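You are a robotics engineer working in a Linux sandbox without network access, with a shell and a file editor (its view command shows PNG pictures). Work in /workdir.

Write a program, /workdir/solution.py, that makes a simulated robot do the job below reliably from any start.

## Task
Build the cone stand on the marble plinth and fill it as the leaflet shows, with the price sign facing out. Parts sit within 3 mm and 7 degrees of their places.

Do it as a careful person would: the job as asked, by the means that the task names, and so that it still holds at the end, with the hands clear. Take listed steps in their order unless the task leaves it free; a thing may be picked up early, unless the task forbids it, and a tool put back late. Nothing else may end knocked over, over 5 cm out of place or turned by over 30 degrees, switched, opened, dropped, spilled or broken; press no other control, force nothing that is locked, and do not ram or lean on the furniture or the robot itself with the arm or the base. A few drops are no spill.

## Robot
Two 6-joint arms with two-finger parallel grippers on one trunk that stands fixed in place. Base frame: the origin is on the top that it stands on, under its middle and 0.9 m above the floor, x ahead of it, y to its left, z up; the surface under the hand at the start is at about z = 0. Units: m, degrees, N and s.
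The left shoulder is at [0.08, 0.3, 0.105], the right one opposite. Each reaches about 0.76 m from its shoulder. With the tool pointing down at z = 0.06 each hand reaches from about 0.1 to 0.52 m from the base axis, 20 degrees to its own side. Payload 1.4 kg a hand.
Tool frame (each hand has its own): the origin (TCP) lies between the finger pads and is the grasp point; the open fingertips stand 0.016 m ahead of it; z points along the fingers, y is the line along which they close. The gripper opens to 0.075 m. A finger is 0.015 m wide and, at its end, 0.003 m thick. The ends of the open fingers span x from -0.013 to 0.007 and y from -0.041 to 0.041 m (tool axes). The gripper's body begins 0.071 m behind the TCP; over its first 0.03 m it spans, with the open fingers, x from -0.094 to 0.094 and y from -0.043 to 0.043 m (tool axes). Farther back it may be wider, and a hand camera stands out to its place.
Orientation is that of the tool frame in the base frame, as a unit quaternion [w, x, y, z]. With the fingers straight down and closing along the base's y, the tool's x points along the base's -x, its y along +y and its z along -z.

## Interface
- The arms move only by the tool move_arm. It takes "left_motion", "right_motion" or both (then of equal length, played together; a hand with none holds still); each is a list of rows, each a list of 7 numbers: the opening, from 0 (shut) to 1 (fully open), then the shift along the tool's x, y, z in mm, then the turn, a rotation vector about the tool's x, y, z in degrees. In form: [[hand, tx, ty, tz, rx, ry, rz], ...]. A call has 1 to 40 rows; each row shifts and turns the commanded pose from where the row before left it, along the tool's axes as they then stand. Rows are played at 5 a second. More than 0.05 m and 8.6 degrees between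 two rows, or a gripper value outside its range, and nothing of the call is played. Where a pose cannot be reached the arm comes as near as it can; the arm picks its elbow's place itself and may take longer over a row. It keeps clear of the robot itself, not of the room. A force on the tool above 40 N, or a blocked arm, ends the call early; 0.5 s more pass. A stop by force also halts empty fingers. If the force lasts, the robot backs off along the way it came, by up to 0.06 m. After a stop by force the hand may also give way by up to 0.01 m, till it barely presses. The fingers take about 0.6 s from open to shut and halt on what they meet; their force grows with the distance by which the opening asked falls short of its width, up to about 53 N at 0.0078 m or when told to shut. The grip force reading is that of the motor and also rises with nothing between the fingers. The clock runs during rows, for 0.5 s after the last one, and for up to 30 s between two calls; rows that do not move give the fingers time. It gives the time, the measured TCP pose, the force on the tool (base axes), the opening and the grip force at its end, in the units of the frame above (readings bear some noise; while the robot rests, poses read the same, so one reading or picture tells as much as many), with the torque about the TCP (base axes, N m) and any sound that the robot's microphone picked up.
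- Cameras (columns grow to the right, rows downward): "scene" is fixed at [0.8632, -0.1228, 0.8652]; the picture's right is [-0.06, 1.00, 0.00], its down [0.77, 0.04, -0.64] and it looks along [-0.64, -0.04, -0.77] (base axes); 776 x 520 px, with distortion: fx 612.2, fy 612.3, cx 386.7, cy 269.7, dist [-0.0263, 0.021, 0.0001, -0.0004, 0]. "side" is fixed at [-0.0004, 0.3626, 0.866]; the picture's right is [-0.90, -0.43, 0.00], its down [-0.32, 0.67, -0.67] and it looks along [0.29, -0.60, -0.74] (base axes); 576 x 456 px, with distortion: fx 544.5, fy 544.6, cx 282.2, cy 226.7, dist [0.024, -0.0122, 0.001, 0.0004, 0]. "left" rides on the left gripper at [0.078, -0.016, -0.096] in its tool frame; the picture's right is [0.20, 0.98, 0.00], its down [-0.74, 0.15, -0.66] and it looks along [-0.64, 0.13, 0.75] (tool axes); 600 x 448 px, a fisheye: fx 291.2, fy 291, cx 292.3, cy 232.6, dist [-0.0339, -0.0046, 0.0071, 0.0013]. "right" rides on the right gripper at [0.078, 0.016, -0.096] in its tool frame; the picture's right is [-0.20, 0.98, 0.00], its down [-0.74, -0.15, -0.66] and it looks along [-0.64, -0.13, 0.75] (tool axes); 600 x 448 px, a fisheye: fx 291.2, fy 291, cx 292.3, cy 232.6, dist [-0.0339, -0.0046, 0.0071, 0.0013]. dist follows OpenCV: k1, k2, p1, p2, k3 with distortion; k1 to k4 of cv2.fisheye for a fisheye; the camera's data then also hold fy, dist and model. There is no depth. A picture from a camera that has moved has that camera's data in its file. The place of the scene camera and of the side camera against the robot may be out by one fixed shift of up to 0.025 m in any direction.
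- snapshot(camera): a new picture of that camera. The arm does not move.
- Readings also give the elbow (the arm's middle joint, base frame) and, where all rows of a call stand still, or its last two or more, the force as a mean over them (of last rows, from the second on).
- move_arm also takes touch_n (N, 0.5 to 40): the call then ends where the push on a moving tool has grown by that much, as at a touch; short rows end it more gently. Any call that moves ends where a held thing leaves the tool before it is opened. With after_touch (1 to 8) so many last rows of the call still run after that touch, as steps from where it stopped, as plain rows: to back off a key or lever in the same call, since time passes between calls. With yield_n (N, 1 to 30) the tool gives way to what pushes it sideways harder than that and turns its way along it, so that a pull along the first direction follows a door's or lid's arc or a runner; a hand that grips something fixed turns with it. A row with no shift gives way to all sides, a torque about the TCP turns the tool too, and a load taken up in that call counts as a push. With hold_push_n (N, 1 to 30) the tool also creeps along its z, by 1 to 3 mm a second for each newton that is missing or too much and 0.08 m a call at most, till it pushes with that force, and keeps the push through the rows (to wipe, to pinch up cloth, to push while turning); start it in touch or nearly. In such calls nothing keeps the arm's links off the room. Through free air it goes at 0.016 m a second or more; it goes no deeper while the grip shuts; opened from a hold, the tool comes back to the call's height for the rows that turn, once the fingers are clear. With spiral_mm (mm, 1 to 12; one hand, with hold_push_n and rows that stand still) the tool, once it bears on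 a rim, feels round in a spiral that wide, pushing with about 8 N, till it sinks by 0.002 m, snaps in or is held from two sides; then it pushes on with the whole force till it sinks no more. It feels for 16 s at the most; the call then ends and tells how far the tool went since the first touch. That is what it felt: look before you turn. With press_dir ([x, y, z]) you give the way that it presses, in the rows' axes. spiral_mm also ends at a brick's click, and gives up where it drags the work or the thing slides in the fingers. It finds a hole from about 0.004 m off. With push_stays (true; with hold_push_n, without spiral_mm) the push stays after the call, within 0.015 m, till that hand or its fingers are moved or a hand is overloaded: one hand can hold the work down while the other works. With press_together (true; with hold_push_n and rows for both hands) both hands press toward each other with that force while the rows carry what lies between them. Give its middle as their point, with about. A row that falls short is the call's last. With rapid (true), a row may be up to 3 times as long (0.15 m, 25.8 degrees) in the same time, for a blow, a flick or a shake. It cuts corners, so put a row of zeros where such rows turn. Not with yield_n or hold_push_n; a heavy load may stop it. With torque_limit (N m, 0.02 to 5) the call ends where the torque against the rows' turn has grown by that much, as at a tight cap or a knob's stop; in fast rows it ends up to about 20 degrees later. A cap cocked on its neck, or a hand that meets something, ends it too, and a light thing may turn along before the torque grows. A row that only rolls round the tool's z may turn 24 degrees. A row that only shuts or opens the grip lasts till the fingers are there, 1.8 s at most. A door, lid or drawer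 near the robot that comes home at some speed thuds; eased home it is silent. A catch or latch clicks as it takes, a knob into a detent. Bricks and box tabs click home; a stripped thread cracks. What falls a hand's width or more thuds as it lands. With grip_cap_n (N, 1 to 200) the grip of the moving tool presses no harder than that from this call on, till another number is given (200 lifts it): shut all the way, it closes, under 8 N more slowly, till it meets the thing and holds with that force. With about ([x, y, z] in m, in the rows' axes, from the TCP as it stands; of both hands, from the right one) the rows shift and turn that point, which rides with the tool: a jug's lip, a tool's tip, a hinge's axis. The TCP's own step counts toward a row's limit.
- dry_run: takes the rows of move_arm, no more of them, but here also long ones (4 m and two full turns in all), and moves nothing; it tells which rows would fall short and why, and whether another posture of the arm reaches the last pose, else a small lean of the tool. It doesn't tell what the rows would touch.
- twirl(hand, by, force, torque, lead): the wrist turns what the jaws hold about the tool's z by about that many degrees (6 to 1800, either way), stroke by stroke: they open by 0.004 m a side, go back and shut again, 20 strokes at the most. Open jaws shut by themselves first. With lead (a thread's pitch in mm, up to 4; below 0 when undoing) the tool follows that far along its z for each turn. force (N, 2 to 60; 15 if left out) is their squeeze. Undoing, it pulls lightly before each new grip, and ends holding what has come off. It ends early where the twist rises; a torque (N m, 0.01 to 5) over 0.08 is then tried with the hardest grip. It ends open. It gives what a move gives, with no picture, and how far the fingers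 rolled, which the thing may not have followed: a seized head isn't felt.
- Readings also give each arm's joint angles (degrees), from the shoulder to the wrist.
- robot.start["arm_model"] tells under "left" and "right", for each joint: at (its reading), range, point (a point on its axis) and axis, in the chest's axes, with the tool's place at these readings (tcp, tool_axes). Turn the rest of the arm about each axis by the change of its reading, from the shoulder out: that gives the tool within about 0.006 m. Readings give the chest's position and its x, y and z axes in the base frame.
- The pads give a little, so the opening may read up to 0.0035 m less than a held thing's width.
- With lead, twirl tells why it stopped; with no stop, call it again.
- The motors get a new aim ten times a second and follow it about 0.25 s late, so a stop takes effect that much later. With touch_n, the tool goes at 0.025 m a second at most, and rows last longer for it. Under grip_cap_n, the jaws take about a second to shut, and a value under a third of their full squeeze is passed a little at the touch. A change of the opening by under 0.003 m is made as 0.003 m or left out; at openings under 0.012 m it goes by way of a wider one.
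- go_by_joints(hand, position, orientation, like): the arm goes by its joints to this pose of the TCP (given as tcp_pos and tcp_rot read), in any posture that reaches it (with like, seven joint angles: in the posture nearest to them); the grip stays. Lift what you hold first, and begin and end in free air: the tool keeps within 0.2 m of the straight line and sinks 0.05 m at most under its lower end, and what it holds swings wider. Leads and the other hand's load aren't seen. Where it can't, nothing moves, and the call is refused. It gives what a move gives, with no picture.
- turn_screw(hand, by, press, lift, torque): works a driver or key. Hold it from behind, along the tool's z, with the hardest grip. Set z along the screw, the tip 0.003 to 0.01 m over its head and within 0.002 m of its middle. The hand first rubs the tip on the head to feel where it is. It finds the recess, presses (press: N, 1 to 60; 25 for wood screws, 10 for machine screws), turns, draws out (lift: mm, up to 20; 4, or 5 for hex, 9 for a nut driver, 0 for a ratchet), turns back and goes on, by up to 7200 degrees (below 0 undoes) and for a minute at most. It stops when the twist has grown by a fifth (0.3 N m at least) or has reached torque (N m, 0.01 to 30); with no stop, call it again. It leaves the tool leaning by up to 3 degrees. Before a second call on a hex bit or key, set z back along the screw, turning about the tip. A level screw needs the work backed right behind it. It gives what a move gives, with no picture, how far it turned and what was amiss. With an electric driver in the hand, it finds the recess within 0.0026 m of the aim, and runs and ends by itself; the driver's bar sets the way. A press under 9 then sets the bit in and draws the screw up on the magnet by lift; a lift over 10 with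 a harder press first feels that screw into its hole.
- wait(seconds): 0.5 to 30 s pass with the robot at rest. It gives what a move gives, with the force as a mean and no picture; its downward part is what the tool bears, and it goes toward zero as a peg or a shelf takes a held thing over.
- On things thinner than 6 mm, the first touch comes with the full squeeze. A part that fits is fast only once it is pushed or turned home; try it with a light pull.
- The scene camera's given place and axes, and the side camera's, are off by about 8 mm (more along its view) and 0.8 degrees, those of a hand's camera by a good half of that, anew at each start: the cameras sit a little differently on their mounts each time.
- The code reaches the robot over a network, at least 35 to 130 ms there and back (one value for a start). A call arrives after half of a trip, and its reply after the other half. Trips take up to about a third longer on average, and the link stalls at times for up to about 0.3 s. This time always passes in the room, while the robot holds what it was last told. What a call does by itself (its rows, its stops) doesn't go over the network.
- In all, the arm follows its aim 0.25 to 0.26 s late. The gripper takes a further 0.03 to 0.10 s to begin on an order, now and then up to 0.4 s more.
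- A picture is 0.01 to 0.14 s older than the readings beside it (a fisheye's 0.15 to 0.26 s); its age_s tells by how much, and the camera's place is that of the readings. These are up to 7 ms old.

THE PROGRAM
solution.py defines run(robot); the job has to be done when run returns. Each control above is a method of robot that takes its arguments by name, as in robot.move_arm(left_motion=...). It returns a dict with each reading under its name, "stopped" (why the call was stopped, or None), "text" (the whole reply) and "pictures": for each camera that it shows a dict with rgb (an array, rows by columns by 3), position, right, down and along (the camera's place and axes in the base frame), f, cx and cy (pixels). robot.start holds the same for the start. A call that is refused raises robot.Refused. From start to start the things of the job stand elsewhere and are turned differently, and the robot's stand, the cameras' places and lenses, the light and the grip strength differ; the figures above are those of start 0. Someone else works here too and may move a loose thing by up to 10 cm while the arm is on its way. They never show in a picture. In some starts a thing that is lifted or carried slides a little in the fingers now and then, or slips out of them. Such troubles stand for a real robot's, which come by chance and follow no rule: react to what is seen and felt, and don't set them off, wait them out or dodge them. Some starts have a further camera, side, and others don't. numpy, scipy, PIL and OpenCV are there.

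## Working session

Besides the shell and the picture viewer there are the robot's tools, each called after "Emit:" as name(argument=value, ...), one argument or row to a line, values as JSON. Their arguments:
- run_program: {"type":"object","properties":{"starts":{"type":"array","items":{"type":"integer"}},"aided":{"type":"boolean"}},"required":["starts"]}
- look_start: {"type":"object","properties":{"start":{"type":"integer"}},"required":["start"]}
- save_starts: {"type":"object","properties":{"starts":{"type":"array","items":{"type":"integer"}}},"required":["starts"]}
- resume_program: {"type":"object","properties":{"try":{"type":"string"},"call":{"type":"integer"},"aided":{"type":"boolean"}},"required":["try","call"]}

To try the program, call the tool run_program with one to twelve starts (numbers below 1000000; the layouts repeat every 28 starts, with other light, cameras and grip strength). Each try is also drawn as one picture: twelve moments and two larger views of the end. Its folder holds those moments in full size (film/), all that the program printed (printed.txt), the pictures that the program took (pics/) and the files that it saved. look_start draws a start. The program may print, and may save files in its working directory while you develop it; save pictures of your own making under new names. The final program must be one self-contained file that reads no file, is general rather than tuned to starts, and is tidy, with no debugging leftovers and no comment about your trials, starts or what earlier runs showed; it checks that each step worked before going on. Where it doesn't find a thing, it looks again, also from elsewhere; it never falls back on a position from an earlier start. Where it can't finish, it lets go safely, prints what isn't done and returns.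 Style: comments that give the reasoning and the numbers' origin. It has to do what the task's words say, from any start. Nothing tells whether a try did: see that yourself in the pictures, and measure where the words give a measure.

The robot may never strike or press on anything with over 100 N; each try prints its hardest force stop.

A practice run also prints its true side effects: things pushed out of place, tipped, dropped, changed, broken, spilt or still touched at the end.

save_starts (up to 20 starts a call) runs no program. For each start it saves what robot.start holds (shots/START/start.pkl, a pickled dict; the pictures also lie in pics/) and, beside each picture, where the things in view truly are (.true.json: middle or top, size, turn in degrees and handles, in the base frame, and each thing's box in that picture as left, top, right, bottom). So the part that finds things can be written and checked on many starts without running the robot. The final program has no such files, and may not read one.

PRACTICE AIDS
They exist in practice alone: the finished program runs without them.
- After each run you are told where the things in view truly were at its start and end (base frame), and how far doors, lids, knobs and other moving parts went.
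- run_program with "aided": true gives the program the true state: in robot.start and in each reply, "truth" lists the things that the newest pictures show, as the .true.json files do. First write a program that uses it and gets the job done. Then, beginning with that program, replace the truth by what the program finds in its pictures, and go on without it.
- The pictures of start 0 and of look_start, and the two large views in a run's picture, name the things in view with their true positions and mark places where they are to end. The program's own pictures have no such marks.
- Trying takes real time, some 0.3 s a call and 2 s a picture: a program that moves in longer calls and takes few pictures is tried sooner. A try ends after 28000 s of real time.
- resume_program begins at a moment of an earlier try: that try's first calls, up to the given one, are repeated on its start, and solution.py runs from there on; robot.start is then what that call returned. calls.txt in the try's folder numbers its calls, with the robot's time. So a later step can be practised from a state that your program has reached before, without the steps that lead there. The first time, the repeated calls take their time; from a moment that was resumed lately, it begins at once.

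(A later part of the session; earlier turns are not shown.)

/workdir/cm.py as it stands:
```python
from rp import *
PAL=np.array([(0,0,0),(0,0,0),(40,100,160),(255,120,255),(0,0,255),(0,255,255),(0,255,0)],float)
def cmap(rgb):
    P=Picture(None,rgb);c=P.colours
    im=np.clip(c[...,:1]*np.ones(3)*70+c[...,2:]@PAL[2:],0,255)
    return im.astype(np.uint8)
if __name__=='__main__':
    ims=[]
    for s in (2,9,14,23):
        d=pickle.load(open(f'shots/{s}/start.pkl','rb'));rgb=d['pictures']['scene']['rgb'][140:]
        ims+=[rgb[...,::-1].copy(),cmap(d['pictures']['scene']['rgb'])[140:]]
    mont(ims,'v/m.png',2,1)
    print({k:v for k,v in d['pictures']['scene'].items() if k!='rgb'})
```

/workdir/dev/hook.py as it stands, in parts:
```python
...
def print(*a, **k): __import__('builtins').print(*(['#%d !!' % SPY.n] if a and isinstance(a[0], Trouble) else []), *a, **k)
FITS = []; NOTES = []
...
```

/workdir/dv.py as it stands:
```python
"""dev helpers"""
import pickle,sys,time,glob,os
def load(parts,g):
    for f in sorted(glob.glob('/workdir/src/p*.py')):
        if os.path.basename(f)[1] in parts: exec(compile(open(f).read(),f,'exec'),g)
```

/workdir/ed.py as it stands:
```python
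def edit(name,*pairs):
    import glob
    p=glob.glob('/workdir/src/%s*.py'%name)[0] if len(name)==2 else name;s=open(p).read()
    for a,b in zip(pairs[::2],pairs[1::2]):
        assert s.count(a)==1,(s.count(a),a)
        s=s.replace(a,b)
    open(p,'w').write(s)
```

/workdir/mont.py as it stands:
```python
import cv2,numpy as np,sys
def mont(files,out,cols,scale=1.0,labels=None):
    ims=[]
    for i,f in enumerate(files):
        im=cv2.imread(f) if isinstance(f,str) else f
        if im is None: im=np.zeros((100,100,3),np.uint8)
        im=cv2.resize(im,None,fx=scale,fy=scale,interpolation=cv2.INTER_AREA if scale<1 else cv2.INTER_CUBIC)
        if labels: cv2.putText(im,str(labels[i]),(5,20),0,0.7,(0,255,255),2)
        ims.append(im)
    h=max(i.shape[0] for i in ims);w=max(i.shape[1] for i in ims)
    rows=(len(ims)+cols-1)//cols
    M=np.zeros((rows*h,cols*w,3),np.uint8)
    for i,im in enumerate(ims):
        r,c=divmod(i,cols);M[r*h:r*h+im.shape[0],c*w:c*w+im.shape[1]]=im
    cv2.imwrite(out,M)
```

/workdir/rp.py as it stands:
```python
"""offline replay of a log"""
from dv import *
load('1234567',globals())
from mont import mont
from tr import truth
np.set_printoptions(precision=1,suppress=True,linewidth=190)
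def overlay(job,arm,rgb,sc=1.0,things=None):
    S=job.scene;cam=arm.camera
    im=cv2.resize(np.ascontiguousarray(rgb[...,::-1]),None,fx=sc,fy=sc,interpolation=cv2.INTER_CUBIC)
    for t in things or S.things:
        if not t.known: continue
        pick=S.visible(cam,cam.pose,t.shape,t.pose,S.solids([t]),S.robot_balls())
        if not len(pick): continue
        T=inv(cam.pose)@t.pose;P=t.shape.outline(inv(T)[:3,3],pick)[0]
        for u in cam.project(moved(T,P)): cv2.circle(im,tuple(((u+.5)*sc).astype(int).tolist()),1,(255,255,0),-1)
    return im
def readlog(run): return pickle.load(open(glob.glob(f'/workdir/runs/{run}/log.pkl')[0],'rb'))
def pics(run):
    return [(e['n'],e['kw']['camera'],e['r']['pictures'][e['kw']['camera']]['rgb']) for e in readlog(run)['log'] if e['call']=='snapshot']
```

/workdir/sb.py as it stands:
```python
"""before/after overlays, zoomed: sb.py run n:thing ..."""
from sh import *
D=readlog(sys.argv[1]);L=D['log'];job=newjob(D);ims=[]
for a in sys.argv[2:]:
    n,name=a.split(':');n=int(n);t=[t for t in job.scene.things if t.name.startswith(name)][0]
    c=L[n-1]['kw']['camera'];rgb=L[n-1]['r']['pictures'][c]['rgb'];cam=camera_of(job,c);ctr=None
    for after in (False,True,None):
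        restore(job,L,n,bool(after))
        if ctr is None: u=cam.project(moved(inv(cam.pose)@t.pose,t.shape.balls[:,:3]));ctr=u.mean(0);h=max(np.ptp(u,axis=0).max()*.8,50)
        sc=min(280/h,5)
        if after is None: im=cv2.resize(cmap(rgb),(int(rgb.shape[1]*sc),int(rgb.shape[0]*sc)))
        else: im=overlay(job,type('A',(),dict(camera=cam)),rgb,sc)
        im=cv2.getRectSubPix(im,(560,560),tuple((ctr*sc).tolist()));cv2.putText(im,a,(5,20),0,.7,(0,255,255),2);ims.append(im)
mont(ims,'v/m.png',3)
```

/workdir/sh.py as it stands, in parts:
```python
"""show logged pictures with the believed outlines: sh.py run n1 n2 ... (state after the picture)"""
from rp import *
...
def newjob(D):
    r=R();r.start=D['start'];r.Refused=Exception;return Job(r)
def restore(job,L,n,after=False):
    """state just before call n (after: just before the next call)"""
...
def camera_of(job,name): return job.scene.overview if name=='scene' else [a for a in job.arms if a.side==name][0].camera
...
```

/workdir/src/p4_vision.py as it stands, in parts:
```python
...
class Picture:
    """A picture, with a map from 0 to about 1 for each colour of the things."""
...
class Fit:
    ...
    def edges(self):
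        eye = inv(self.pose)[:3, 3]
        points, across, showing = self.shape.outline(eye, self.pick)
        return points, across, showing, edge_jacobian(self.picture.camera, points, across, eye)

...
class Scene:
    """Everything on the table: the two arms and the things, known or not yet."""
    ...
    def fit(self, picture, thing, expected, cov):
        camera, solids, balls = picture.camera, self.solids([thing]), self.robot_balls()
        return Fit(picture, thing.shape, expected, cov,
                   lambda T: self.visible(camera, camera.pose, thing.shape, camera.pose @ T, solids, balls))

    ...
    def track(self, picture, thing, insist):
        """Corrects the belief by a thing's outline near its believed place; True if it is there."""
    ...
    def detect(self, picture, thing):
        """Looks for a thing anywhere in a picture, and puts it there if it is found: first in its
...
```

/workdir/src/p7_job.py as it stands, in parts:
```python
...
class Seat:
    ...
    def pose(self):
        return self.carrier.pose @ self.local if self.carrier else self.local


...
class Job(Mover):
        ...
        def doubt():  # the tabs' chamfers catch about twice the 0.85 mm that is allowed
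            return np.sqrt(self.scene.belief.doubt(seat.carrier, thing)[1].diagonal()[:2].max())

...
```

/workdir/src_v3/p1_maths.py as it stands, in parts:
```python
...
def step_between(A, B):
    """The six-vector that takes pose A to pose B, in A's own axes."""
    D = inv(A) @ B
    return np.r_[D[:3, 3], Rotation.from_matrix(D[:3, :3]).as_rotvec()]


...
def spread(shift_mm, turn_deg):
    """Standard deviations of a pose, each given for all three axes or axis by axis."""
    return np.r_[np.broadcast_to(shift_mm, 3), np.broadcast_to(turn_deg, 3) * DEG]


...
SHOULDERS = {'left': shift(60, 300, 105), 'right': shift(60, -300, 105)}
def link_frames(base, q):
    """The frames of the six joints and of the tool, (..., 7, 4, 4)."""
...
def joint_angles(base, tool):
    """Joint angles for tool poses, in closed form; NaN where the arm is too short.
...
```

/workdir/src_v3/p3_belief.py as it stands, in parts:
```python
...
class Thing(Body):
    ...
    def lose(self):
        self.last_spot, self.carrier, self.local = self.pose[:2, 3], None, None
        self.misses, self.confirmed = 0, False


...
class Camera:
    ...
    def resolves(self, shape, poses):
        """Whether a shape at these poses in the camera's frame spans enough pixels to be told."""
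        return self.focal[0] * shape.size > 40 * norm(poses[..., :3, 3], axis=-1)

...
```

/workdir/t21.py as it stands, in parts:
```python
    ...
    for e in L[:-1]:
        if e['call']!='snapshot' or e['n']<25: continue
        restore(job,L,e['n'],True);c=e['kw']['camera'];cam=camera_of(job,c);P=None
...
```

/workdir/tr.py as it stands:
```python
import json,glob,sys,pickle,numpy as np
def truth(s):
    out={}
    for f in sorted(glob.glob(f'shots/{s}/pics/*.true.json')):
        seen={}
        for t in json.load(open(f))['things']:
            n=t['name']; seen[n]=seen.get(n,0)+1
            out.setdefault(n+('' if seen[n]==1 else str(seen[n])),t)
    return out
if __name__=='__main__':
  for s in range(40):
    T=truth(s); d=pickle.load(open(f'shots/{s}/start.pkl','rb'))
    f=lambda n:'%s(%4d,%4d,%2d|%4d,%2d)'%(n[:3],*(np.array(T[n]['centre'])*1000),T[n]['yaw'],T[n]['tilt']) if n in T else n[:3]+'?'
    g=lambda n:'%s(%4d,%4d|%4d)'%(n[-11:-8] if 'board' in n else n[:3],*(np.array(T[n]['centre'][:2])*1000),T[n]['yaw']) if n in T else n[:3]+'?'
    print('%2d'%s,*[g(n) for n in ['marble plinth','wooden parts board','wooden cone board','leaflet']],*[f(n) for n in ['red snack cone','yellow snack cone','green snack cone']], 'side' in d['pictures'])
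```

```bash
cd /workdir && export OMP_NUM_THREADS=1 OPENBLAS_NUM_THREADS=1 && cp -r src src_v4 && python - <<'E'
from ed import edit
edit('p4',
"""        found[found] = abs(offsets - J @ step) < np.hypot(1, J[:, 7])
""","""        found[found] = abs(offsets - J @ step) < np.hypot(1, J[:, 7])
        self.found = found
""")
E
cat > t22.py <<'E'
from sh import *
def support(f):
    if f.expected<12: return 0,0
    J=f.edges()[3];W=np.diag(spread(3,3)**-2.)
    import scipy.linalg as sl
    s=sl.eigh(J[f.found].T@J[f.found]+W,J.T@J+W,eigvals_only=True)[0]
    hoop=f.pick>=f.shape.flank_count
    return round(float(s),2),'%d/%d'%(f.found[hoop].sum(),hoop.sum())
D=readlog('012_start200');L=D['log'];job=newjob(D);S=job.scene;t=job.cones[2]
_fit=Scene.fit;FITS=[]
def fit_(s,p,th,*a):
    f=_fit(s,p,th,*a)
    if th is t: FITS.append(f)
    return f
Scene.fit=fit_
for n in (307,309,315,318,326,329,335,337,343,345,348):
    restore(job,L,n,False);e=L[n-1];c=e['kw']['camera'];cam=camera_of(job,c);P=Picture(cam,e['r']['pictures'][c]['rgb'])
    FITS.clear()
    if t.known: S.track(P,t,True)
    restore(job,L,n,False)
    if t.known: t.lose()
    t.last_spot=np.array([380,250.])
    ok=S.detect(P,t)
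    print(n,ok and t.pose[:3,3],ok and t.pose[:3,2])
    for f in FITS:
        if f.share>0.6: print('     ',f.matched,f.expected,support(f),(cam.pose@f.pose)[:3,3],(cam.pose@f.pose)[:3,2])
for run in ('012_start200','012_start214'):
    D=readlog(run);L=D['log'];job=newjob(D);S=job.scene;out={}
    for e in L[:-1]:
        if e['call']!='snapshot' or e['n']<25 or (run=='012_start200' and 303<e['n']<347): continue
        restore(job,L,e['n'],True);c=e['kw']['camera'];cam=camera_of(job,c);P=Picture(cam,e['r']['pictures'][c]['rgb'])
        for t in job.cones:
            if not t.known: continue
            T,cov=S.belief.doubt(cam,t)
            if not cam.resolves(t.shape,T): continue
            f=_fit(S,P,t,T,cov)
            if f.expected>=35 and f.share>0.7: out.setdefault(t.name,[]).append((*support(f),e['n']))
    for k,v in out.items(): print(run,k,len(v),np.percentile([a[0] for a in v],[5,10,25,50]).round(2).tolist(),sorted(v)[:8])
E
python t22.py
```

```text
307 [378.2 271.7  54.6] [0.6 0.1 0.8]
      54 60 (0.56, '0/0') [379.9 270.9  57.8] [0.6 0.1 0.8]
      54 60 (0.59, '0/0') [382.2 269.7  62.8] [0.6 0.1 0.8]
      51 60 (0.51, '0/0') [394.1 264.   87.2] [0.6 0.1 0.8]
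309 [392.  276.7  27. ] [-1. -0.  0.]
      34 60 (0.03, '0/0') [361.2 278.7  42.4] [0.1 0.3 1. ]
      80 80 (1.0, '23/23') [391.7 276.8  27.3] [-1. -0.  0.]
      64 87 (0.33, '8/29') [411.7 266.9   6.3] [-1.   0.   0.1]
      47 70 (0.03, '0/16') [370.1 293.2  69.8] [-0.   0.1  1. ]
      45 69 (0.02, '0/15') [368.6 295.3  76.1] [-0.   0.1  1. ]
315 False False
      42 76 (0.2, '2/16') [439.4 321.7   7.6] [-0.4 -0.9  0. ]
      53 94 (0.2, '4/34') [501.4 336.5 -27.4] [ 0.9  0.5 -0. ]
      61 84 (0.22, '4/24') [479.4 314.9  -2.9] [-1.  -0.   0.1]
      58 96 (0.24, '8/36') [424.1 299.    1.2] [ 0.8  0.5 -0.1]
318 [467.8 304.7   6.8] [-1.  -0.   0.1]
      62 78 (0.47, '7/18') [466.3 304.1   7.2] [-1.  -0.   0.1]
      52 95 (0.22, '14/35') [452.7 305.4   0.7] [ 0.8  0.5 -0.1]
      58 88 (0.27, '6/28') [444.2 303.9  -0.1] [ 0.9  0.5 -0. ]
326 [380.3 301.7  40.6] [0.  1.  0.2]
      42 80 (0.16, '7/27') [410.9 268.1  16.3] [0.2 1.  0.2]
      44 44 (1.0, '0/0') [385.6 273.3  25.8] [0.  1.  0.2]
      48 48 (1.0, '0/0') [380.1 302.6  41. ] [0.  1.  0.2]
      28 50 (0.01, '0/0') [416.7 272.6  16.8] [-0.2  0.9  0.3]
329 [373.1 235.2  17.1] [-1.   0.1  0.2]
      46 65 (0.15, '5/24') [383.6 232.   -6.1] [-0.5 -0.1 -0.9]
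      73 79 (0.83, '23/23') [373.1 235.3  17. ] [-1.   0.1  0.2]
      66 73 (0.73, '23/24') [373.2 235.1  16.6] [-1.   0.1  0.2]
335 False False
      34 60 (0.05, '0/0') [413.1 260.1  12.1] [-0.6 -0.8  0.2]
      42 53 (0.59, '20/24') [376.8 230.7  15.2] [-1.   0.1  0.2]
      28 42 (0.45, '9/19') [403.1 247.4   6.9] [-1.  -0.   0.2]
337 False False
      40 49 (0.65, '17/21') [371.3 228.4  16.2] [-1.   0.1  0.2]
      46 56 (0.12, '0/2') [392.9 224.4  26.4] [ 0.9  0.4 -0.1]
      35 46 (0.39, '13/16') [375.8 229.6  14.6] [-1.   0.1  0.2]
      36 56 (0.02, '0/15') [395.2 225.3  24.4] [ 0.9  0.3 -0.1]
343 [382.9 213.6  87.4] [ 0.6 -0.5  0.6]
      49 78 (0.3, '6/24') [366.1 222.   69.1] [-0.2 -0.   1. ]
      54 57 (0.76, '0/0') [363.1 226.   50. ] [0.6 0.1 0.8]
      52 55 (0.73, '0/0') [368.  224.3  59.7] [0.6 0.1 0.8]
      50 60 (0.44, '0/0') [380.8 214.4  84.7] [ 0.6 -0.5  0.6]
      54 57 (0.76, '0/0') [370.5 223.4  64.7] [0.6 0.1 0.8]
345 [373.7 235.   16.6] [-1.   0.1  0.2]
      74 87 (0.68, '22/27') [373.6 235.1  16.6] [-1.   0.1  0.2]
      44 72 (0.26, '4/12') [363.3 247.3  23.9] [-0.5  0.9  0.2]
      73 87 (0.66, '23/27') [371.6 236.4  17.9] [-1.   0.1  0.2]
348 [371.1 234.7  17.3] [-1.   0.1  0.2]
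      90 92 (0.9, '30/32') [371.  234.7  17.2] [-1.   0.1  0.2]
      89 92 (0.85, '29/32') [371.1 234.7  17.3] [-1.   0.1  0.2]
      87 92 (0.79, '27/32') [371.  234.5  17.8] [-1.   0.1  0.2]
      87 91 (0.8, '27/31') [371.1 234.6  17.4] [-1.   0.1  0.2]
012_start200 red cone 70 [0.29, 0.41, 0.55, 0.72] [(0.18, '14/20', 438), (0.23, '1/6', 234), (0.24, '16/21', 431), (0.28, '16/22', 476), (0.31, '31/34', 198), (0.35, '16/22', 452), (0.37, '16/22', 580), (0.41, '16/17', 38)]
012_start200 yellow cone 60 [0.43, 0.47, 0.6, 0.72] [(0.24, '9/16', 580), (0.36, '19/28', 581), (0.37, '24/30', 577), (0.43, '13/18', 591), (0.44, '24/30', 237), (0.45, '25/36', 202), (0.47, '23/31', 573), (0.5, '16/24', 406)]
012_start200 green cone 63 [0.44, 0.52, 0.6, 0.7] [(0.28, '8/12', 362), (0.34, '3/11', 365), (0.41, '15/18', 90), (0.44, '8/11', 370), (0.47, '19/23', 99), (0.51, '22/24', 374), (0.52, '17/22', 96), (0.53, '0/0', 187)]
012_start214 red cone 55 [0.49, 0.55, 0.67, 0.79] [(0.2, '23/29', 501), (0.24, '25/29', 476), (0.49, '19/20', 308), (0.49, '21/28', 445), (0.53, '28/33', 349), (0.54, '32/34', 321), (0.56, '22/29', 522), (0.58, '27/30', 303)]
012_start214 yellow cone 73 [0.29, 0.45, 0.57, 0.7] [(0.15, '11/36', 203), (0.21, '31/32', 245), (0.24, '15/18', 530), (0.25, '34/41', 69), (0.32, '20/36', 200), (0.4, '12/16', 470), (0.41, '38/40', 192), (0.44, '25/26', 176)]
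012_start214 green cone 25 [0.24, 0.42, 0.63, 0.7] [(0.13, '21/24', 522), (0.21, '19/24', 464), (0.38, '23/28', 339), (0.47, '22/24', 267), (0.55, '12/15', 261), (0.62, '23/25', 69), (0.63, '24/27', 321), (0.63, '27/33', 356)]
```

```bash
cd /workdir && export OMP_NUM_THREADS=1 OPENBLAS_NUM_THREADS=1 && cat > t23.py <<'E'
from sh import *
D=readlog(sys.argv[1]);L=D['log'];job=newjob(D);S=job.scene;t=[x for x in S.things if x.name.startswith(sys.argv[2])][0]
restore(job,L,int(sys.argv[3]),False);first=t.local
for n in map(int,sys.argv[3:]):
    restore(job,L,n,True);e=L[n-1];c=e['kw']['camera'];cam=camera_of(job,c);P=Picture(cam,e['r']['pictures'][c]['rgb'])
    bel=step_between(first,t.local)/spread(1,1)
    T,cov=S.belief.doubt(cam,t)
    for k in range(2):
        f=S.fit(P,t,T if k else inv(cam.pose)@t.carrier.pose@first,np.diag(spread(2,4)**2))
        if f.expected<12: continue
        print(n,c,'believed',bel,'fit',f.matched,f.expected,step_between(first,inv(t.carrier.pose)@cam.pose@f.pose)/spread(1,1),'sd',np.sqrt(np.diag(inv(f.information+1e-4*np.eye(6))))/spread(1,1))
E
python t23.py 012_start200 price 422 426 431 439 445 521 524 527 528 531 535; python sb.py 012_start200 422:price 431:price 528:price
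```

```text
422 right believed [ 0.3 -0.2  0.2  0.7 -0.1 -0. ] fit 37 50 [-0.2  0.1  0.1 -0.5  2.7  0.3] sd [3.5 0.6 4.  0.7 3.7 0.5]
422 right believed [ 0.3 -0.2  0.2  0.7 -0.1 -0. ] fit 37 49 [-0.2  0.   0.2  0.   3.   0. ] sd [3.5 0.6 4.  0.7 3.4 0.5]
426 right believed [ 0.9 -0.3  0.1 -0.3 -1.4 -0.2] fit 42 53 [ 0.3 -2.2  0.8 -0.4 -1.  -4.6] sd [6.1 0.4 8.4 0.7 8.4 0.5]
426 right believed [ 0.9 -0.3  0.1 -0.3 -1.4 -0.2] fit 40 51 [ 0.9 -2.3  0.6 -0.3 -2.  -4.7] sd [6.1 0.4 8.5 0.7 8.1 0.5]
431 right believed [ 0.6 -1.6  1.3 -0.7 -7.4 -3.3] fit 44 52 [ 1.  -2.2  0.2 -0.5 -4.9 -4.2] sd [5.8 0.5 8.2 0.7 6.7 0.5]
431 right believed [ 0.6 -1.6  1.3 -0.7 -7.4 -3.3] fit 41 51 [ 0.8 -2.2  1.4 -0.5 -9.4 -4.5] sd [ 6.2  0.5 10.3  0.8  6.1  0.5]
439 left believed [ 2.7 -2.3 -1.2 -0.2 -4.7 -4. ] fit 19 22 [-0.4 -0.2  0.4 -0.5 -1.7 -0.5] sd [20.3 22.3  7.9  8.3  7.5  7.8]
439 left believed [ 2.7 -2.3 -1.2 -0.2 -4.7 -4. ] fit 21 23 [ 2.1 -2.4 -1.  -2.6 -3.7 -1.5] sd [19.8 21.2  9.9  8.9  8.8  7.7]
445 left believed [ 2.4 -2.3 -0.9 -0.2 -4.  -4.1] fit 13 20 [ 0.1  0.   1.5 -2.9 -0.1  2.8] sd [14.9 20.5  8.1 11.7  8.9 14.2]
445 left believed [ 2.4 -2.3 -0.9 -0.2 -4.  -4.1] fit 19 21 [ 2.4 -2.6 -0.2 -2.5 -2.  -2.4] sd [15.5 16.8  7.8  7.5  7.1  7.5]
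521 right believed [ 1.8 -2.6 -0.5  0.1 -0.  -4.6] fit 41 55 [-1.9 -0.1 -0.7  1.   1.6 -0.8] sd [2.3 0.4 2.3 0.5 1.2 0.4]
521 right believed [ 1.8 -2.6 -0.5  0.1 -0.  -4.6] fit 42 52 [ 0.9 -0.  -0.3  0.3  3.1 -0.9] sd [2.9 0.4 3.2 0.6 3.2 0.4]
524 left believed [ 0.5 -2.6 -0.2 -0.2  2.7 -4.2] fit 76 82 [ 0.6 -1.4  0.5 -1.6  0.9 -0.3] sd [0.3 1.  0.7 0.7 0.5 0.9]
524 left believed [ 0.5 -2.6 -0.2 -0.2  2.7 -4.2] fit 74 82 [ 0.4 -2.3 -0.  -1.6  1.4 -1.2] sd [0.3 1.  0.7 0.7 0.5 0.9]
527 right believed [ 0.5 -2.8 -0.3 -0.8  2.8 -4.4] fit 39 56 [-0.6 -0.2 -0.1  0.3  1.4 -0.6] sd [3.  0.5 3.3 0.7 2.6 0.4]
527 right believed [ 0.5 -2.8 -0.3 -0.8  2.8 -4.4] fit 14 45 [-0.1 -2.1 -1.3  0.8  7.5 -4.7] sd [14.9  7.9 12.3  0.6  1.4 14.1]
528 left believed [ 0.5 -2.8 -0.4 -0.9  2.7 -4.3] fit 77 82 [ 0.6 -1.7  0.2 -1.2  1.1 -0.4] sd [0.3 1.  0.7 0.7 0.5 0.9]
528 left believed [ 0.5 -2.8 -0.4 -0.9  2.7 -4.3] fit 78 82 [ 0.5 -2.3 -0.2 -1.2  1.3 -0.7] sd [0.3 1.  0.7 0.7 0.5 0.9]
531 left believed [ 0.5 -2.9 -0.5 -1.   2.4 -4.4] fit 78 82 [ 0.5 -1.4  0.6 -1.   0.8  0. ] sd [0.3 1.  0.7 0.7 0.5 0.9]
531 left believed [ 0.5 -2.9 -0.5 -1.   2.4 -4.4] fit 78 82 [ 0.5 -2.1  0.1 -1.1  1.  -0.5] sd [0.3 1.  0.8 0.7 0.5 0.9]
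535 left believed [ 0.4 -2.9 -0.6 -1.3  3.3 -4.6] fit 50 64 [ 0.3 -1.5  1.2 -0.8  1.9  3.7] sd [0.3 1.3 1.2 1.2 0.6 1.4]
535 left believed [ 0.4 -2.9 -0.6 -1.3  3.3 -4.6] fit 60 65 [ 0.5 -2.3 -0.6 -0.   1.6 -0.4] sd [0.3 1.3 0.9 1.  0.6 1. ]
```

View /workdir/v/m.png

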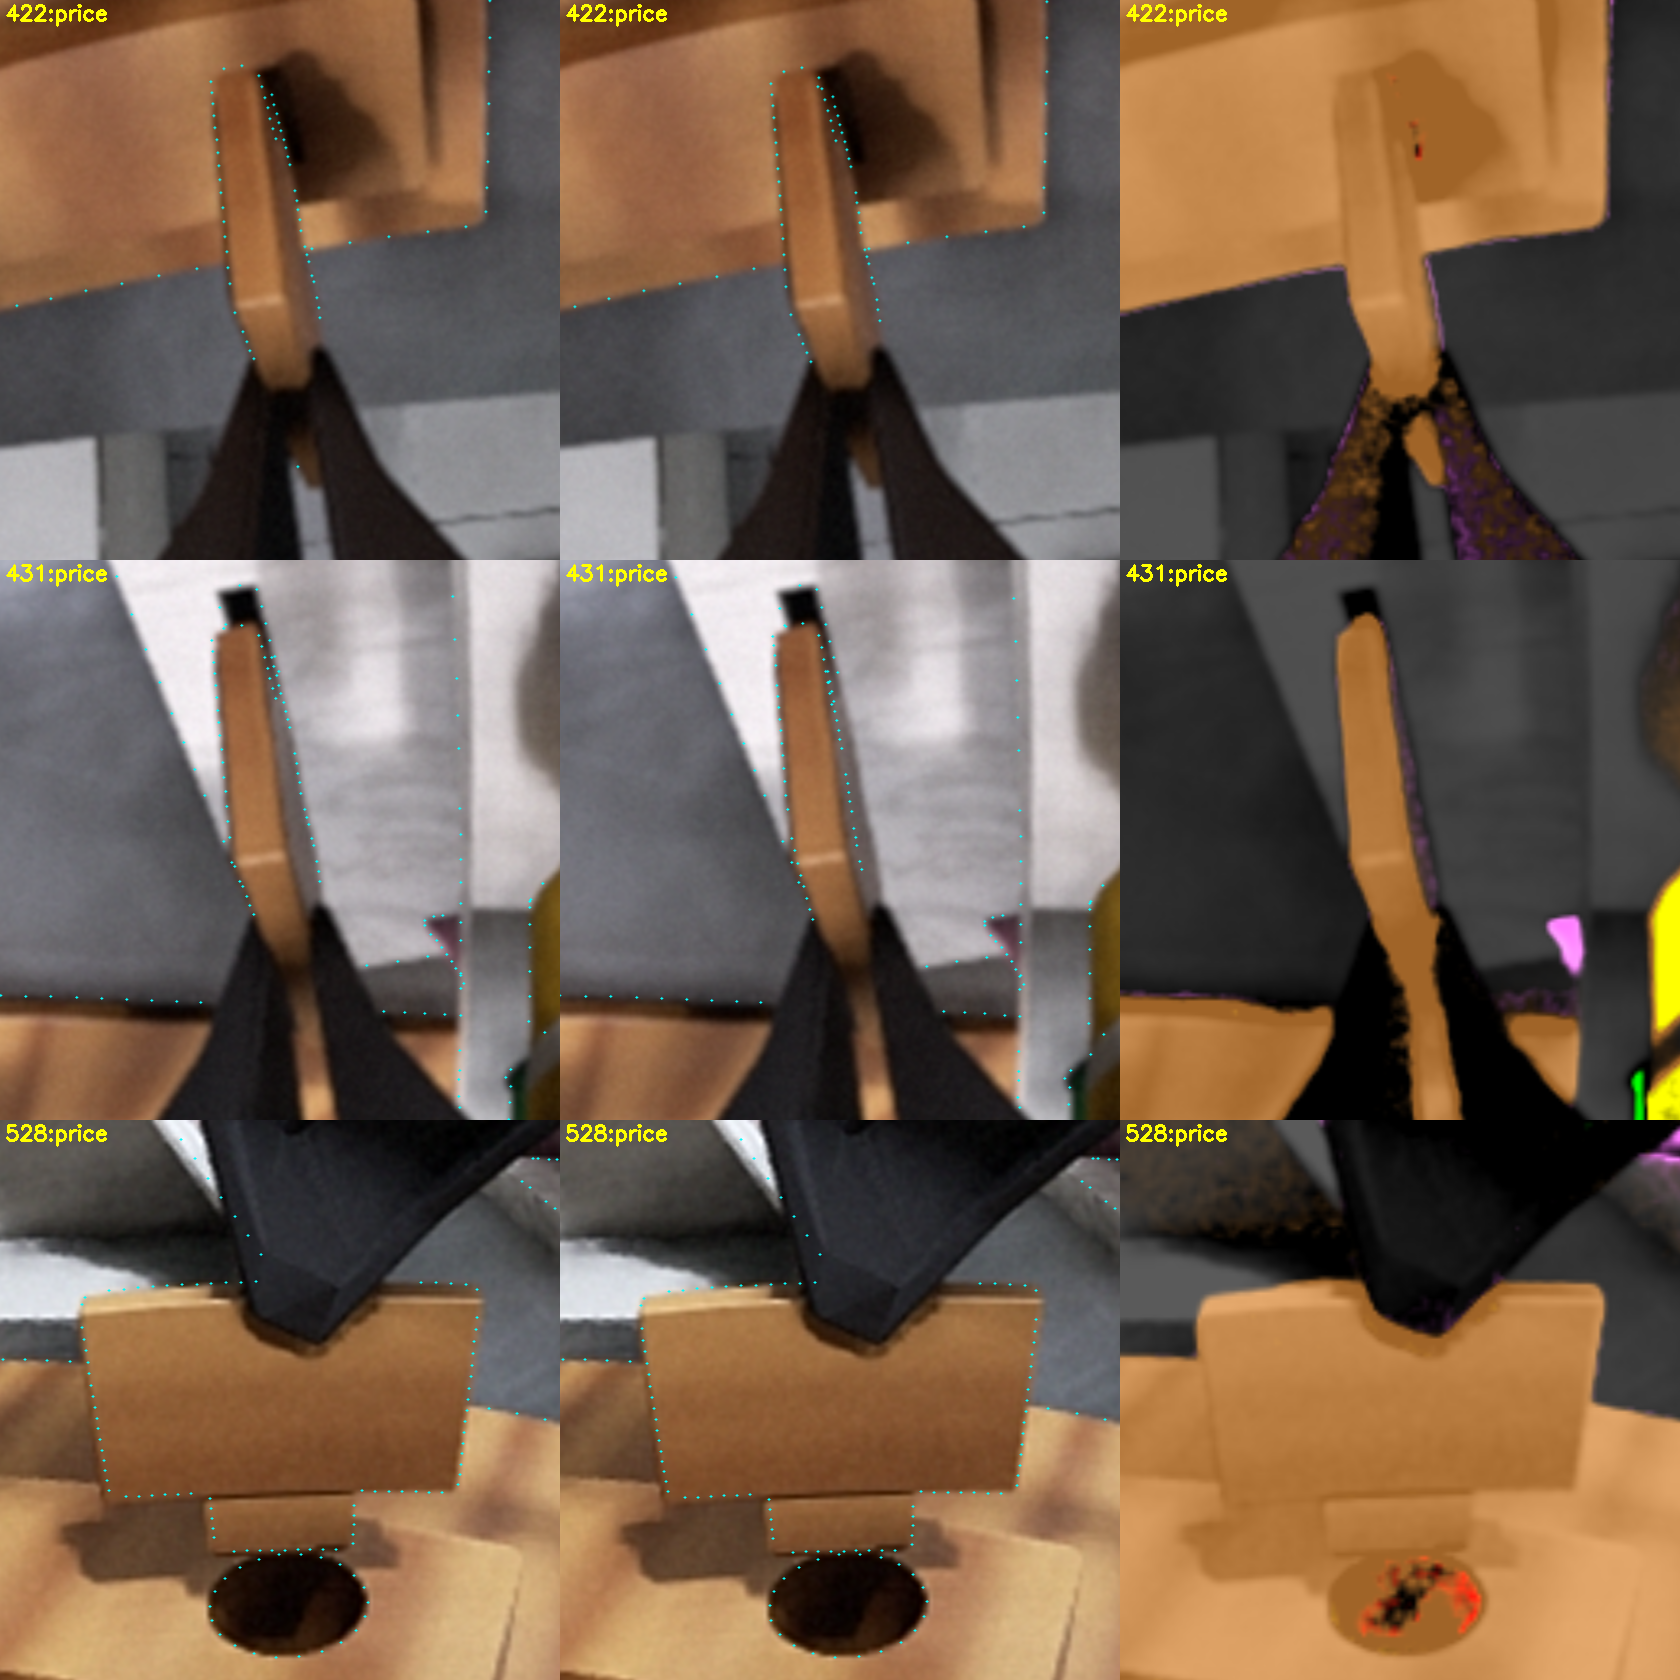

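```bash
cd /workdir && export OMP_NUM_THREADS=1 OPENBLAS_NUM_THREADS=1 && cat > t24.py <<'E'
"""joint lag in small moves"""
from rp import *
np.set_printoptions(precision=2,suppress=True,linewidth=190)
run,a,b=sys.argv[1],int(sys.argv[2]),int(sys.argv[3])
L=readlog(run)['log']
for e,f in zip(L[a-1:b],L[a:b+1]):
    if e['call']!='move_arm': print(e['n'],e['call']);continue
    s='left' if 'left_motion' in e['kw'] else 'right'
    c0,c1=(np.degrees(joint_angles(SHOULDERS[s],x['cmd'][s])) for x in (e,f));q0,q1=np.degrees(e['q'][s]),np.degrees(f['q'][s])
    rd=lambda q:link_frames(SHOULDERS[s],np.radians(q))[6][:3,3]
    print(e['n'],len(e['kw'][s+'_motion']),'dcmd',c1-c0,'dq',q1-q0,'lag',c1-q1,'dxyz cmd',(rd(c1)-rd(c0)).round(1),'err',(rd(q1)-rd(q0)-rd(c1)+rd(c0)).round(1))
E
python t24.py 012_start217 168 212; grep -n "^#1[6-9][0-9]\|^#20[0-9]" runs/012_start217/printed.txt | cut -c1-200
```

```text
168 3 dcmd [-0.03  0.2   0.2  -0.76 -0.09 -0.54] dq [ 0.03  0.32  0.06 -0.83  0.07 -0.41] lag [-0.01  0.05  0.31 -0.2  -0.28 -0.29] dxyz cmd [ 1.8 -0.9 -1.8] err [1.1 0.4 0.2]
169 3 dcmd [-0.06 -0.12  0.14  0.07 -0.16 -0.14] dq [-0.07  0.03  0.21  0.11 -0.06 -0.01] lag [ 0.   -0.1   0.24 -0.24 -0.38 -0.43] dxyz cmd [-1.2 -0.4 -0.2] err [-0.2  0.3 -0.9]
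170 3 dcmd [ 0.01 -0.15 -0.07 -0.03 -0.1  -0.14] dq [ 0.06 -0.11  0.13 -0.31 -0.25 -0.55] lag [-0.05 -0.14  0.05  0.04 -0.24 -0.02] dxyz cmd [ 0.2 -0.3  0.9] err [-0.1 -0.2 -1.2]
171 3 dcmd [-0.05 -0.05 -0.2   0.28  0.15  0.39] dq [-0.13 -0.03  0.07  0.01  0.09  0.31] lag [ 0.03 -0.16 -0.22  0.31 -0.18  0.07] dxyz cmd [0.1 0.2 1.2] err [-0.2 -0.5 -1.3]
172 3 dcmd [ 0.08 -0.01 -0.27  0.27  0.05  0.08] dq [ 0.15 -0.02 -0.09  0.09 -0.09 -0.16] lag [-0.04 -0.15 -0.4   0.48 -0.04  0.31] dxyz cmd [0.2 0.5 1.3] err [-0.3  0.  -0.9]
173 snapshot
174 3 dcmd [-0.21  0.01 -0.24  0.18  0.06  0.24] dq [-0.15 -0.04 -0.26  0.38 -0.    0.17] lag [-0.11 -0.11 -0.38  0.28  0.02  0.38] dxyz cmd [ 0.4 -0.9  1.1] err [-0.8  0.3  0.2]
175 3 dcmd [-0.05  0.04  0.03 -0.19  0.07  0.08] dq [-0.04  0.11 -0.33  0.11  0.03  0.17] lag [-0.13 -0.17 -0.02 -0.02  0.06  0.29] dxyz cmd [ 0.7 -0.3 -0.3] err [ 0.4 -0.1  1.3]
176 3 dcmd [-0.02 -0.07  0.36 -0.3   0.04 -0.09] dq [-0.04 -0.14  0.19 -0.21  0.03 -0.01] lag [-0.11 -0.1   0.15 -0.11  0.07  0.2 ] dxyz cmd [-0.4  0.1 -1.3] err [ 0.4 -0.2  1.1]
177 3 dcmd [ 0.02  0.08  0.17 -0.09  0.01 -0.09] dq [ 0.03  0.13  0.13 -0.11 -0.03  0.01] lag [-0.11 -0.15  0.18 -0.09  0.1   0.09] dxyz cmd [-0.4  0.2 -1.1] err [ 0.3 -0.1 -0.1]
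178 snapshot
179 11 dcmd [-0.14  0.5   5.17 -5.68  0.01 -0.01] dq [-0.14 -1.42  3.39 -3.37  1.24 -0.45] lag [-0.12  1.76  1.96 -2.4  -1.12  0.54] dxyz cmd [ -0.2  -0.6 -24.8] err [-0.4  3.8 17.1]
180 3 dcmd [ 0.12 -1.76 -1.96  2.4   1.12 -0.54] dq [ 0.09  0.01 -0.18  0.27  0.07  0.1 ] lag [-0.09 -0.01  0.18 -0.27 -0.07 -0.1 ] dxyz cmd [-0.1  3.9 17.1] err [ -0.   -3.2 -16.3]
181 snapshot
182 7 dcmd [ 0.03 -0.18 -4.32  4.5  -0.01 -0.04] dq [-0.05 -0.1  -3.74  3.99 -0.03 -0.08] lag [-0.02 -0.1  -0.4   0.24 -0.05 -0.06] dxyz cmd [ 0.   0.1 19.7] err [-0.4 -0.3 -2.9]
183 40 dcmd [ 60.4   36.46  -8.35 -10.99  35.55 -15.04] dq [ 59.93  35.79  -7.95 -11.1   35.44 -14.55] lag [ 0.42  0.45 -0.22 -0.2   0.27 -0.52] dxyz cmd [ 304.8  349.4 -115.3] err [-1.  -3.9  1.7]
184 32 dcmd [ 42.05  25.85  -5.11  -9.55  23.42 -12.44] dq [ 42.2   25.99  -5.2   -9.22  23.3  -12.59] lag [ 0.27  0.32 -0.14 -0.53  0.4  -0.36] dxyz cmd [-162.5  327.5 -100.4] err [ 2.4  1.4 -0.6]
185 snapshot
186 3 dcmd [-1.32  1.67 -1.71  2.03  0.78  2.04] dq [-1.16  1.16 -1.48  1.77  0.73  1.72] lag [-0.16  0.32 -0.44  0.33 -0.01  0.07] dxyz cmd [ 0.9 -4.3  1. ] err [-0.3  0.7  1.1]
187 snapshot
188 snapshot
189 4 dcmd [-0.46  0.46  2.79 -2.71  0.56  0.44] dq [-0.44  0.53  2.22 -2.11  0.37  0.6 ] lag [-0.18  0.25  0.13 -0.26  0.18 -0.09] dxyz cmd [  0.   -0.5 -13.8] err [-0.  -0.5  2.1]
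190 3 dcmd [ 0.04 -0.07  0.54 -0.53  0.18 -0.17] dq [ 0.07  0.09  0.54 -0.62  0.06 -0.24] lag [-0.22  0.1   0.13 -0.18  0.31 -0.02] dxyz cmd [-0.1  0.8 -1.9] err [ 0.2 -0.3 -0.8]
191 snapshot
192 snapshot
193 11 dcmd [-0.03  0.42  5.12 -5.73  0.03  0.01] dq [-0.07 -1.3   3.   -3.14  2.06 -0.76] lag [-0.18  1.82  2.25 -2.77 -1.73  0.74] dxyz cmd [ -0.1  -0.  -24.2] err [ 0.7  5.6 18.6]
194 3 dcmd [ 0.18 -1.82 -2.25  2.77  1.73 -0.74] dq [ 0.01  0.59  0.74 -0.59  0.4   0.47] lag [-0.01 -0.59 -0.74  0.59 -0.4  -0.47] dxyz cmd [ 0.4  5.9 19.3] err [ -0.6  -4.6 -24.7]
195 snapshot
196 snapshot
197 8 dcmd [ 0.04 -0.23 -5.1   5.32 -0.01 -0.05] dq [ 0.04 -0.55 -5.46  5.54  0.15 -0.19] lag [-0.01 -0.28 -0.38  0.38 -0.56 -0.33] dxyz cmd [ 0.1  0.2 23.4] err [1.  0.1 3.1]
198 3 dcmd [ 0.21  0.84 -0.57  0.63 -1.94  0.38] dq [ 0.33  0.37 -0.55  0.6  -2.07 -0.06] lag [-0.13  0.2  -0.4   0.41 -0.42  0.11] dxyz cmd [-1.1 -4.4 -3. ] err [-0.6  0.4  1.8]
199 snapshot
200 snapshot
201 4 dcmd [-3.27  1.63 -0.01  1.66  4.62  4.65] dq [-3.32  1.41 -0.05  1.41  4.26  4.71] lag [-0.08  0.42 -0.37  0.66 -0.06  0.04] dxyz cmd [ 0.3 -2.1 -2.1] err [ 0.7 -1.6  0.8]
202 3 dcmd [ 0.02  0.22  0.03  0.29  0.35 -0.13] dq [-0.02  0.34 -0.04  0.43  0.28  0.09] lag [-0.05  0.3  -0.29  0.52  0.02 -0.17] dxyz cmd [-0.9  1.4 -0.6] err [-0.1 -0.3 -0.3]
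203 snapshot
204 snapshot
205 4 dcmd [-0.33  0.07  2.81 -2.83  0.35  0.17] dq [-0.32  0.42  2.16 -1.88  0.39  0.38] lag [-0.06 -0.05  0.36 -0.44 -0.02 -0.39] dxyz cmd [ -0.3  -0.5 -12.2] err [-0.7  0.5  1.4]
206 3 dcmd [ 0.01 -0.34  0.61 -0.99 -0.04 -0.23] dq [ 0.11 -0.1   0.94 -1.26 -0.12 -0.51] lag [-0.16 -0.28  0.03 -0.16  0.07 -0.1 ] dxyz cmd [ 1.  -0.4 -1.4] err [-0.6  0.4 -2.5]
207 3 dcmd [-0.1  -0.23 -0.33  0.26  0.09  0.28] dq [-0.14 -0.14  0.01 -0.01  0.27  0.25] lag [-0.12 -0.37 -0.32  0.11 -0.11 -0.07] dxyz cmd [ 0.6 -0.4  2.5] err [-0.2  0.4 -1.6]
208 3 dcmd [ 0.05 -0.08 -0.34  0.28 -0.18  0.03] dq [ 0.17 -0.03 -0.29  0.02 -0.15 -0.09] lag [-0.24 -0.41 -0.37  0.37 -0.15  0.04] dxyz cmd [ 0.2 -0.4  1.6] err [ 0.8  0.4 -0.4]
209 snapshot
210 snapshot
211 3 dcmd [-0.05 -0.1  -0.08  0.28 -0.17 -0.  ] dq [-0.12 -0.15 -0.18  0.33 -0.04  0.2 ] lag [-0.17 -0.37 -0.27  0.31 -0.29 -0.16] dxyz cmd [-1.  -0.4  0.6] err [ 0.5 -0.1  0.8]
212 3 dcmd [ 0.08  0.05  0.11 -0.06 -0.14 -0.2 ] dq [0. 0. 0. 0. 0. 0.] lag [-0.1  -0.32 -0.16  0.25 -0.43 -0.36] dxyz cmd [-0.4  0.1 -0.8] err [ 0.4 -0.1  0.8]
69:#161 567s look l fiup+90/94(1) local [18.  -0.2 39.5] | slid [ 0.  0.  0.  0. -0. -0.] sd [0.8 0.7 0.6 0.3 0.2 0.7]
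70:#161 567s   held gap 27.0 grip 59
71:#161 567s plan first upright 0.5 left direct 0s
72:#161 567s PLACE first upright goal [328.9 276.4  52.4] release 0
73:#164 583s look l pl+52/60(1) fiup+79/94(3) | slid [-0.  -0.2 -1.4 -0.2  0.   0. ] sd [0.3 0.7 0.6 0.4 0.2 0.6] at [ 1.6 -1.4 27.  -0.2  0.2 -0.8]
74:#166 585s look l pl+52/60(1) fiup+81/94(1) | slid [ 0.2 -0.3 -1.8 -0.3 -0.   0. ] sd [0.2 0.6 0.5 0.3 0.2 0.5] at [-0.2  1.7 29.8  0.1 -0.5  0.1]
75:#173 592s look l pl+43/51(1) fiup+78/94(1) | slid [ 0.4 -0.4 -2.  -0.3  0.   0. ] sd [0.2 0.5 0.5 0.3 0.2 0.4] at [-0.8  0.7 16.  -0.1  0.2 -0. ]
76:#178 598s look l pl+43/51(1) fiup+78/94(1) | slid [ 0.5 -0.4 -2.2 -0.3  0.   0. ] sd [0.2 0.5 0.4 0.2 0.1 0.4] at [-0.2  0.4 16.8 -0.   0.   0.1]
77:#181 602s look l pl+46/61(0) fiup+80/94(7) | slid [ 1.1 -0.4 -2.5 -0.2 -2.2 -0.1] sd [0.2 0.6 0.5 0.4 0.2 0.4] at [-0.9  3.6  9.8 -1.  -1.  -0.5]
78:#182 605s WATCH
79:#185 621s look r pl+115/120(1) fiup+82/93(4) | slid [ 1.  -0.3 -2.2 -0.2 -2.2 -0.1] sd [0.3 1.1 0.3 0.4 0.2 0.5] at [-1.3  3.1 28.4 -0.9 -0.9 -0.5]
80:#187 622s look l pl+52/60(1) fiup+88/94(11) | slid [ 1.2 -0.3 -1.6 -0.1 -2.6 -0.1] sd [0.2 0.5 0.4 0.3 0.1 0.3] at [-0.1  0.3 30.1 -0.7 -0.3  0.1]
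81:#188 622s look r pl+115/118(1) fiup+84/94(4) | slid [ 1.  -0.3 -1.1 -0.1 -2.5 -0.1] sd [0.2 0.5 0.3 0.3 0.1 0.3] at [-0.1 -0.1 30.7 -0.6 -0.3  0.1]
82:#191 626s look l pl+44/50(0) fiup+76/94(2) | slid [ 0.8 -0.3 -1.2 -0.1 -2.4 -0.1] sd [0.2 0.5 0.4 0.3 0.1 0.3] at [-0.2 -0.1 16.1 -0.   0.2  0. ]
83:#192 626s look r pl+111/114(1) fiup+71/94(1) | slid [ 0.8 -0.3 -1.1 -0.1 -2.4 -0.1] sd [0.2 0.4 0.3 0.3 0.1 0.3] at [-0.3 -0.2 16.2 -0.   0.2  0. ]
84:#195 631s look l pl+49/59(0) fiup+52/73(12) | slid [ 0.2 -0.3 -0.7  0.  -4.  -0.1] sd [0.2 0.6 0.5 0.8 0.2 0.4] at [-0.8  6.3  4.5  0.9 -0.4 -0.5]
85:#196 631s look r pl+101/114(0) fiup+63/75(24) | slid [-0.4 -0.2  0.7  0.  -3.1 -0.1] sd [0.2 0.6 0.3 0.8 0.2 0.4] at [-0.7  5.5  6.1  1.7 -0.4 -0.5]
86:#199 635s look l pl+51/59(0) fiup+84/94(44)>85/95(46) | slid [ 1.8 -0.4 -1.  -0.1 -8.1 -0. ] sd [0.3 0.8 0.5 0.4 0.2 0.6] at [-0.7 -1.2 30.7 -5.2 -0.4 -0.4]
87:#200 635s look r pl+116/120(1) fiup+87/93(4) | slid [ 1.2 -0.3 -0.  -0.1 -7.8 -0.1] sd [0.2 0.6 0.2 0.4 0.2 0.6] at [-0.5 -2.1 31.6 -4.9 -0.3 -0.4]
88:#203 639s look l pl+53/59(1) fiup+83/95(2) | slid [ 1.5 -0.3  0.1 -0.1 -8.1 -0.1] sd [0.2 0.5 0.4 0.3 0.2 0.5] at [-0.1  0.1 29.3 -0.4  0.1  0.2]
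89:#204 639s look r pl+116/120(1) fiup+86/92(1) | slid [ 1.5 -0.2  0.1 -0.1 -8.1 -0.1] sd [0.2 0.5 0.2 0.4 0.1 0.5] at [ 0.   0.1 29.3 -0.4  0.1  0.2]
90:#209 645s look l pl+44/49(0) fiup+86/95(1) | slid [ 1.4 -0.2  0.3 -0.1 -7.9 -0.1] sd [0.2 0.5 0.3 0.3 0.1 0.4] at [ 0.8  0.7 16.7  0.2 -0.1  0.1]
```

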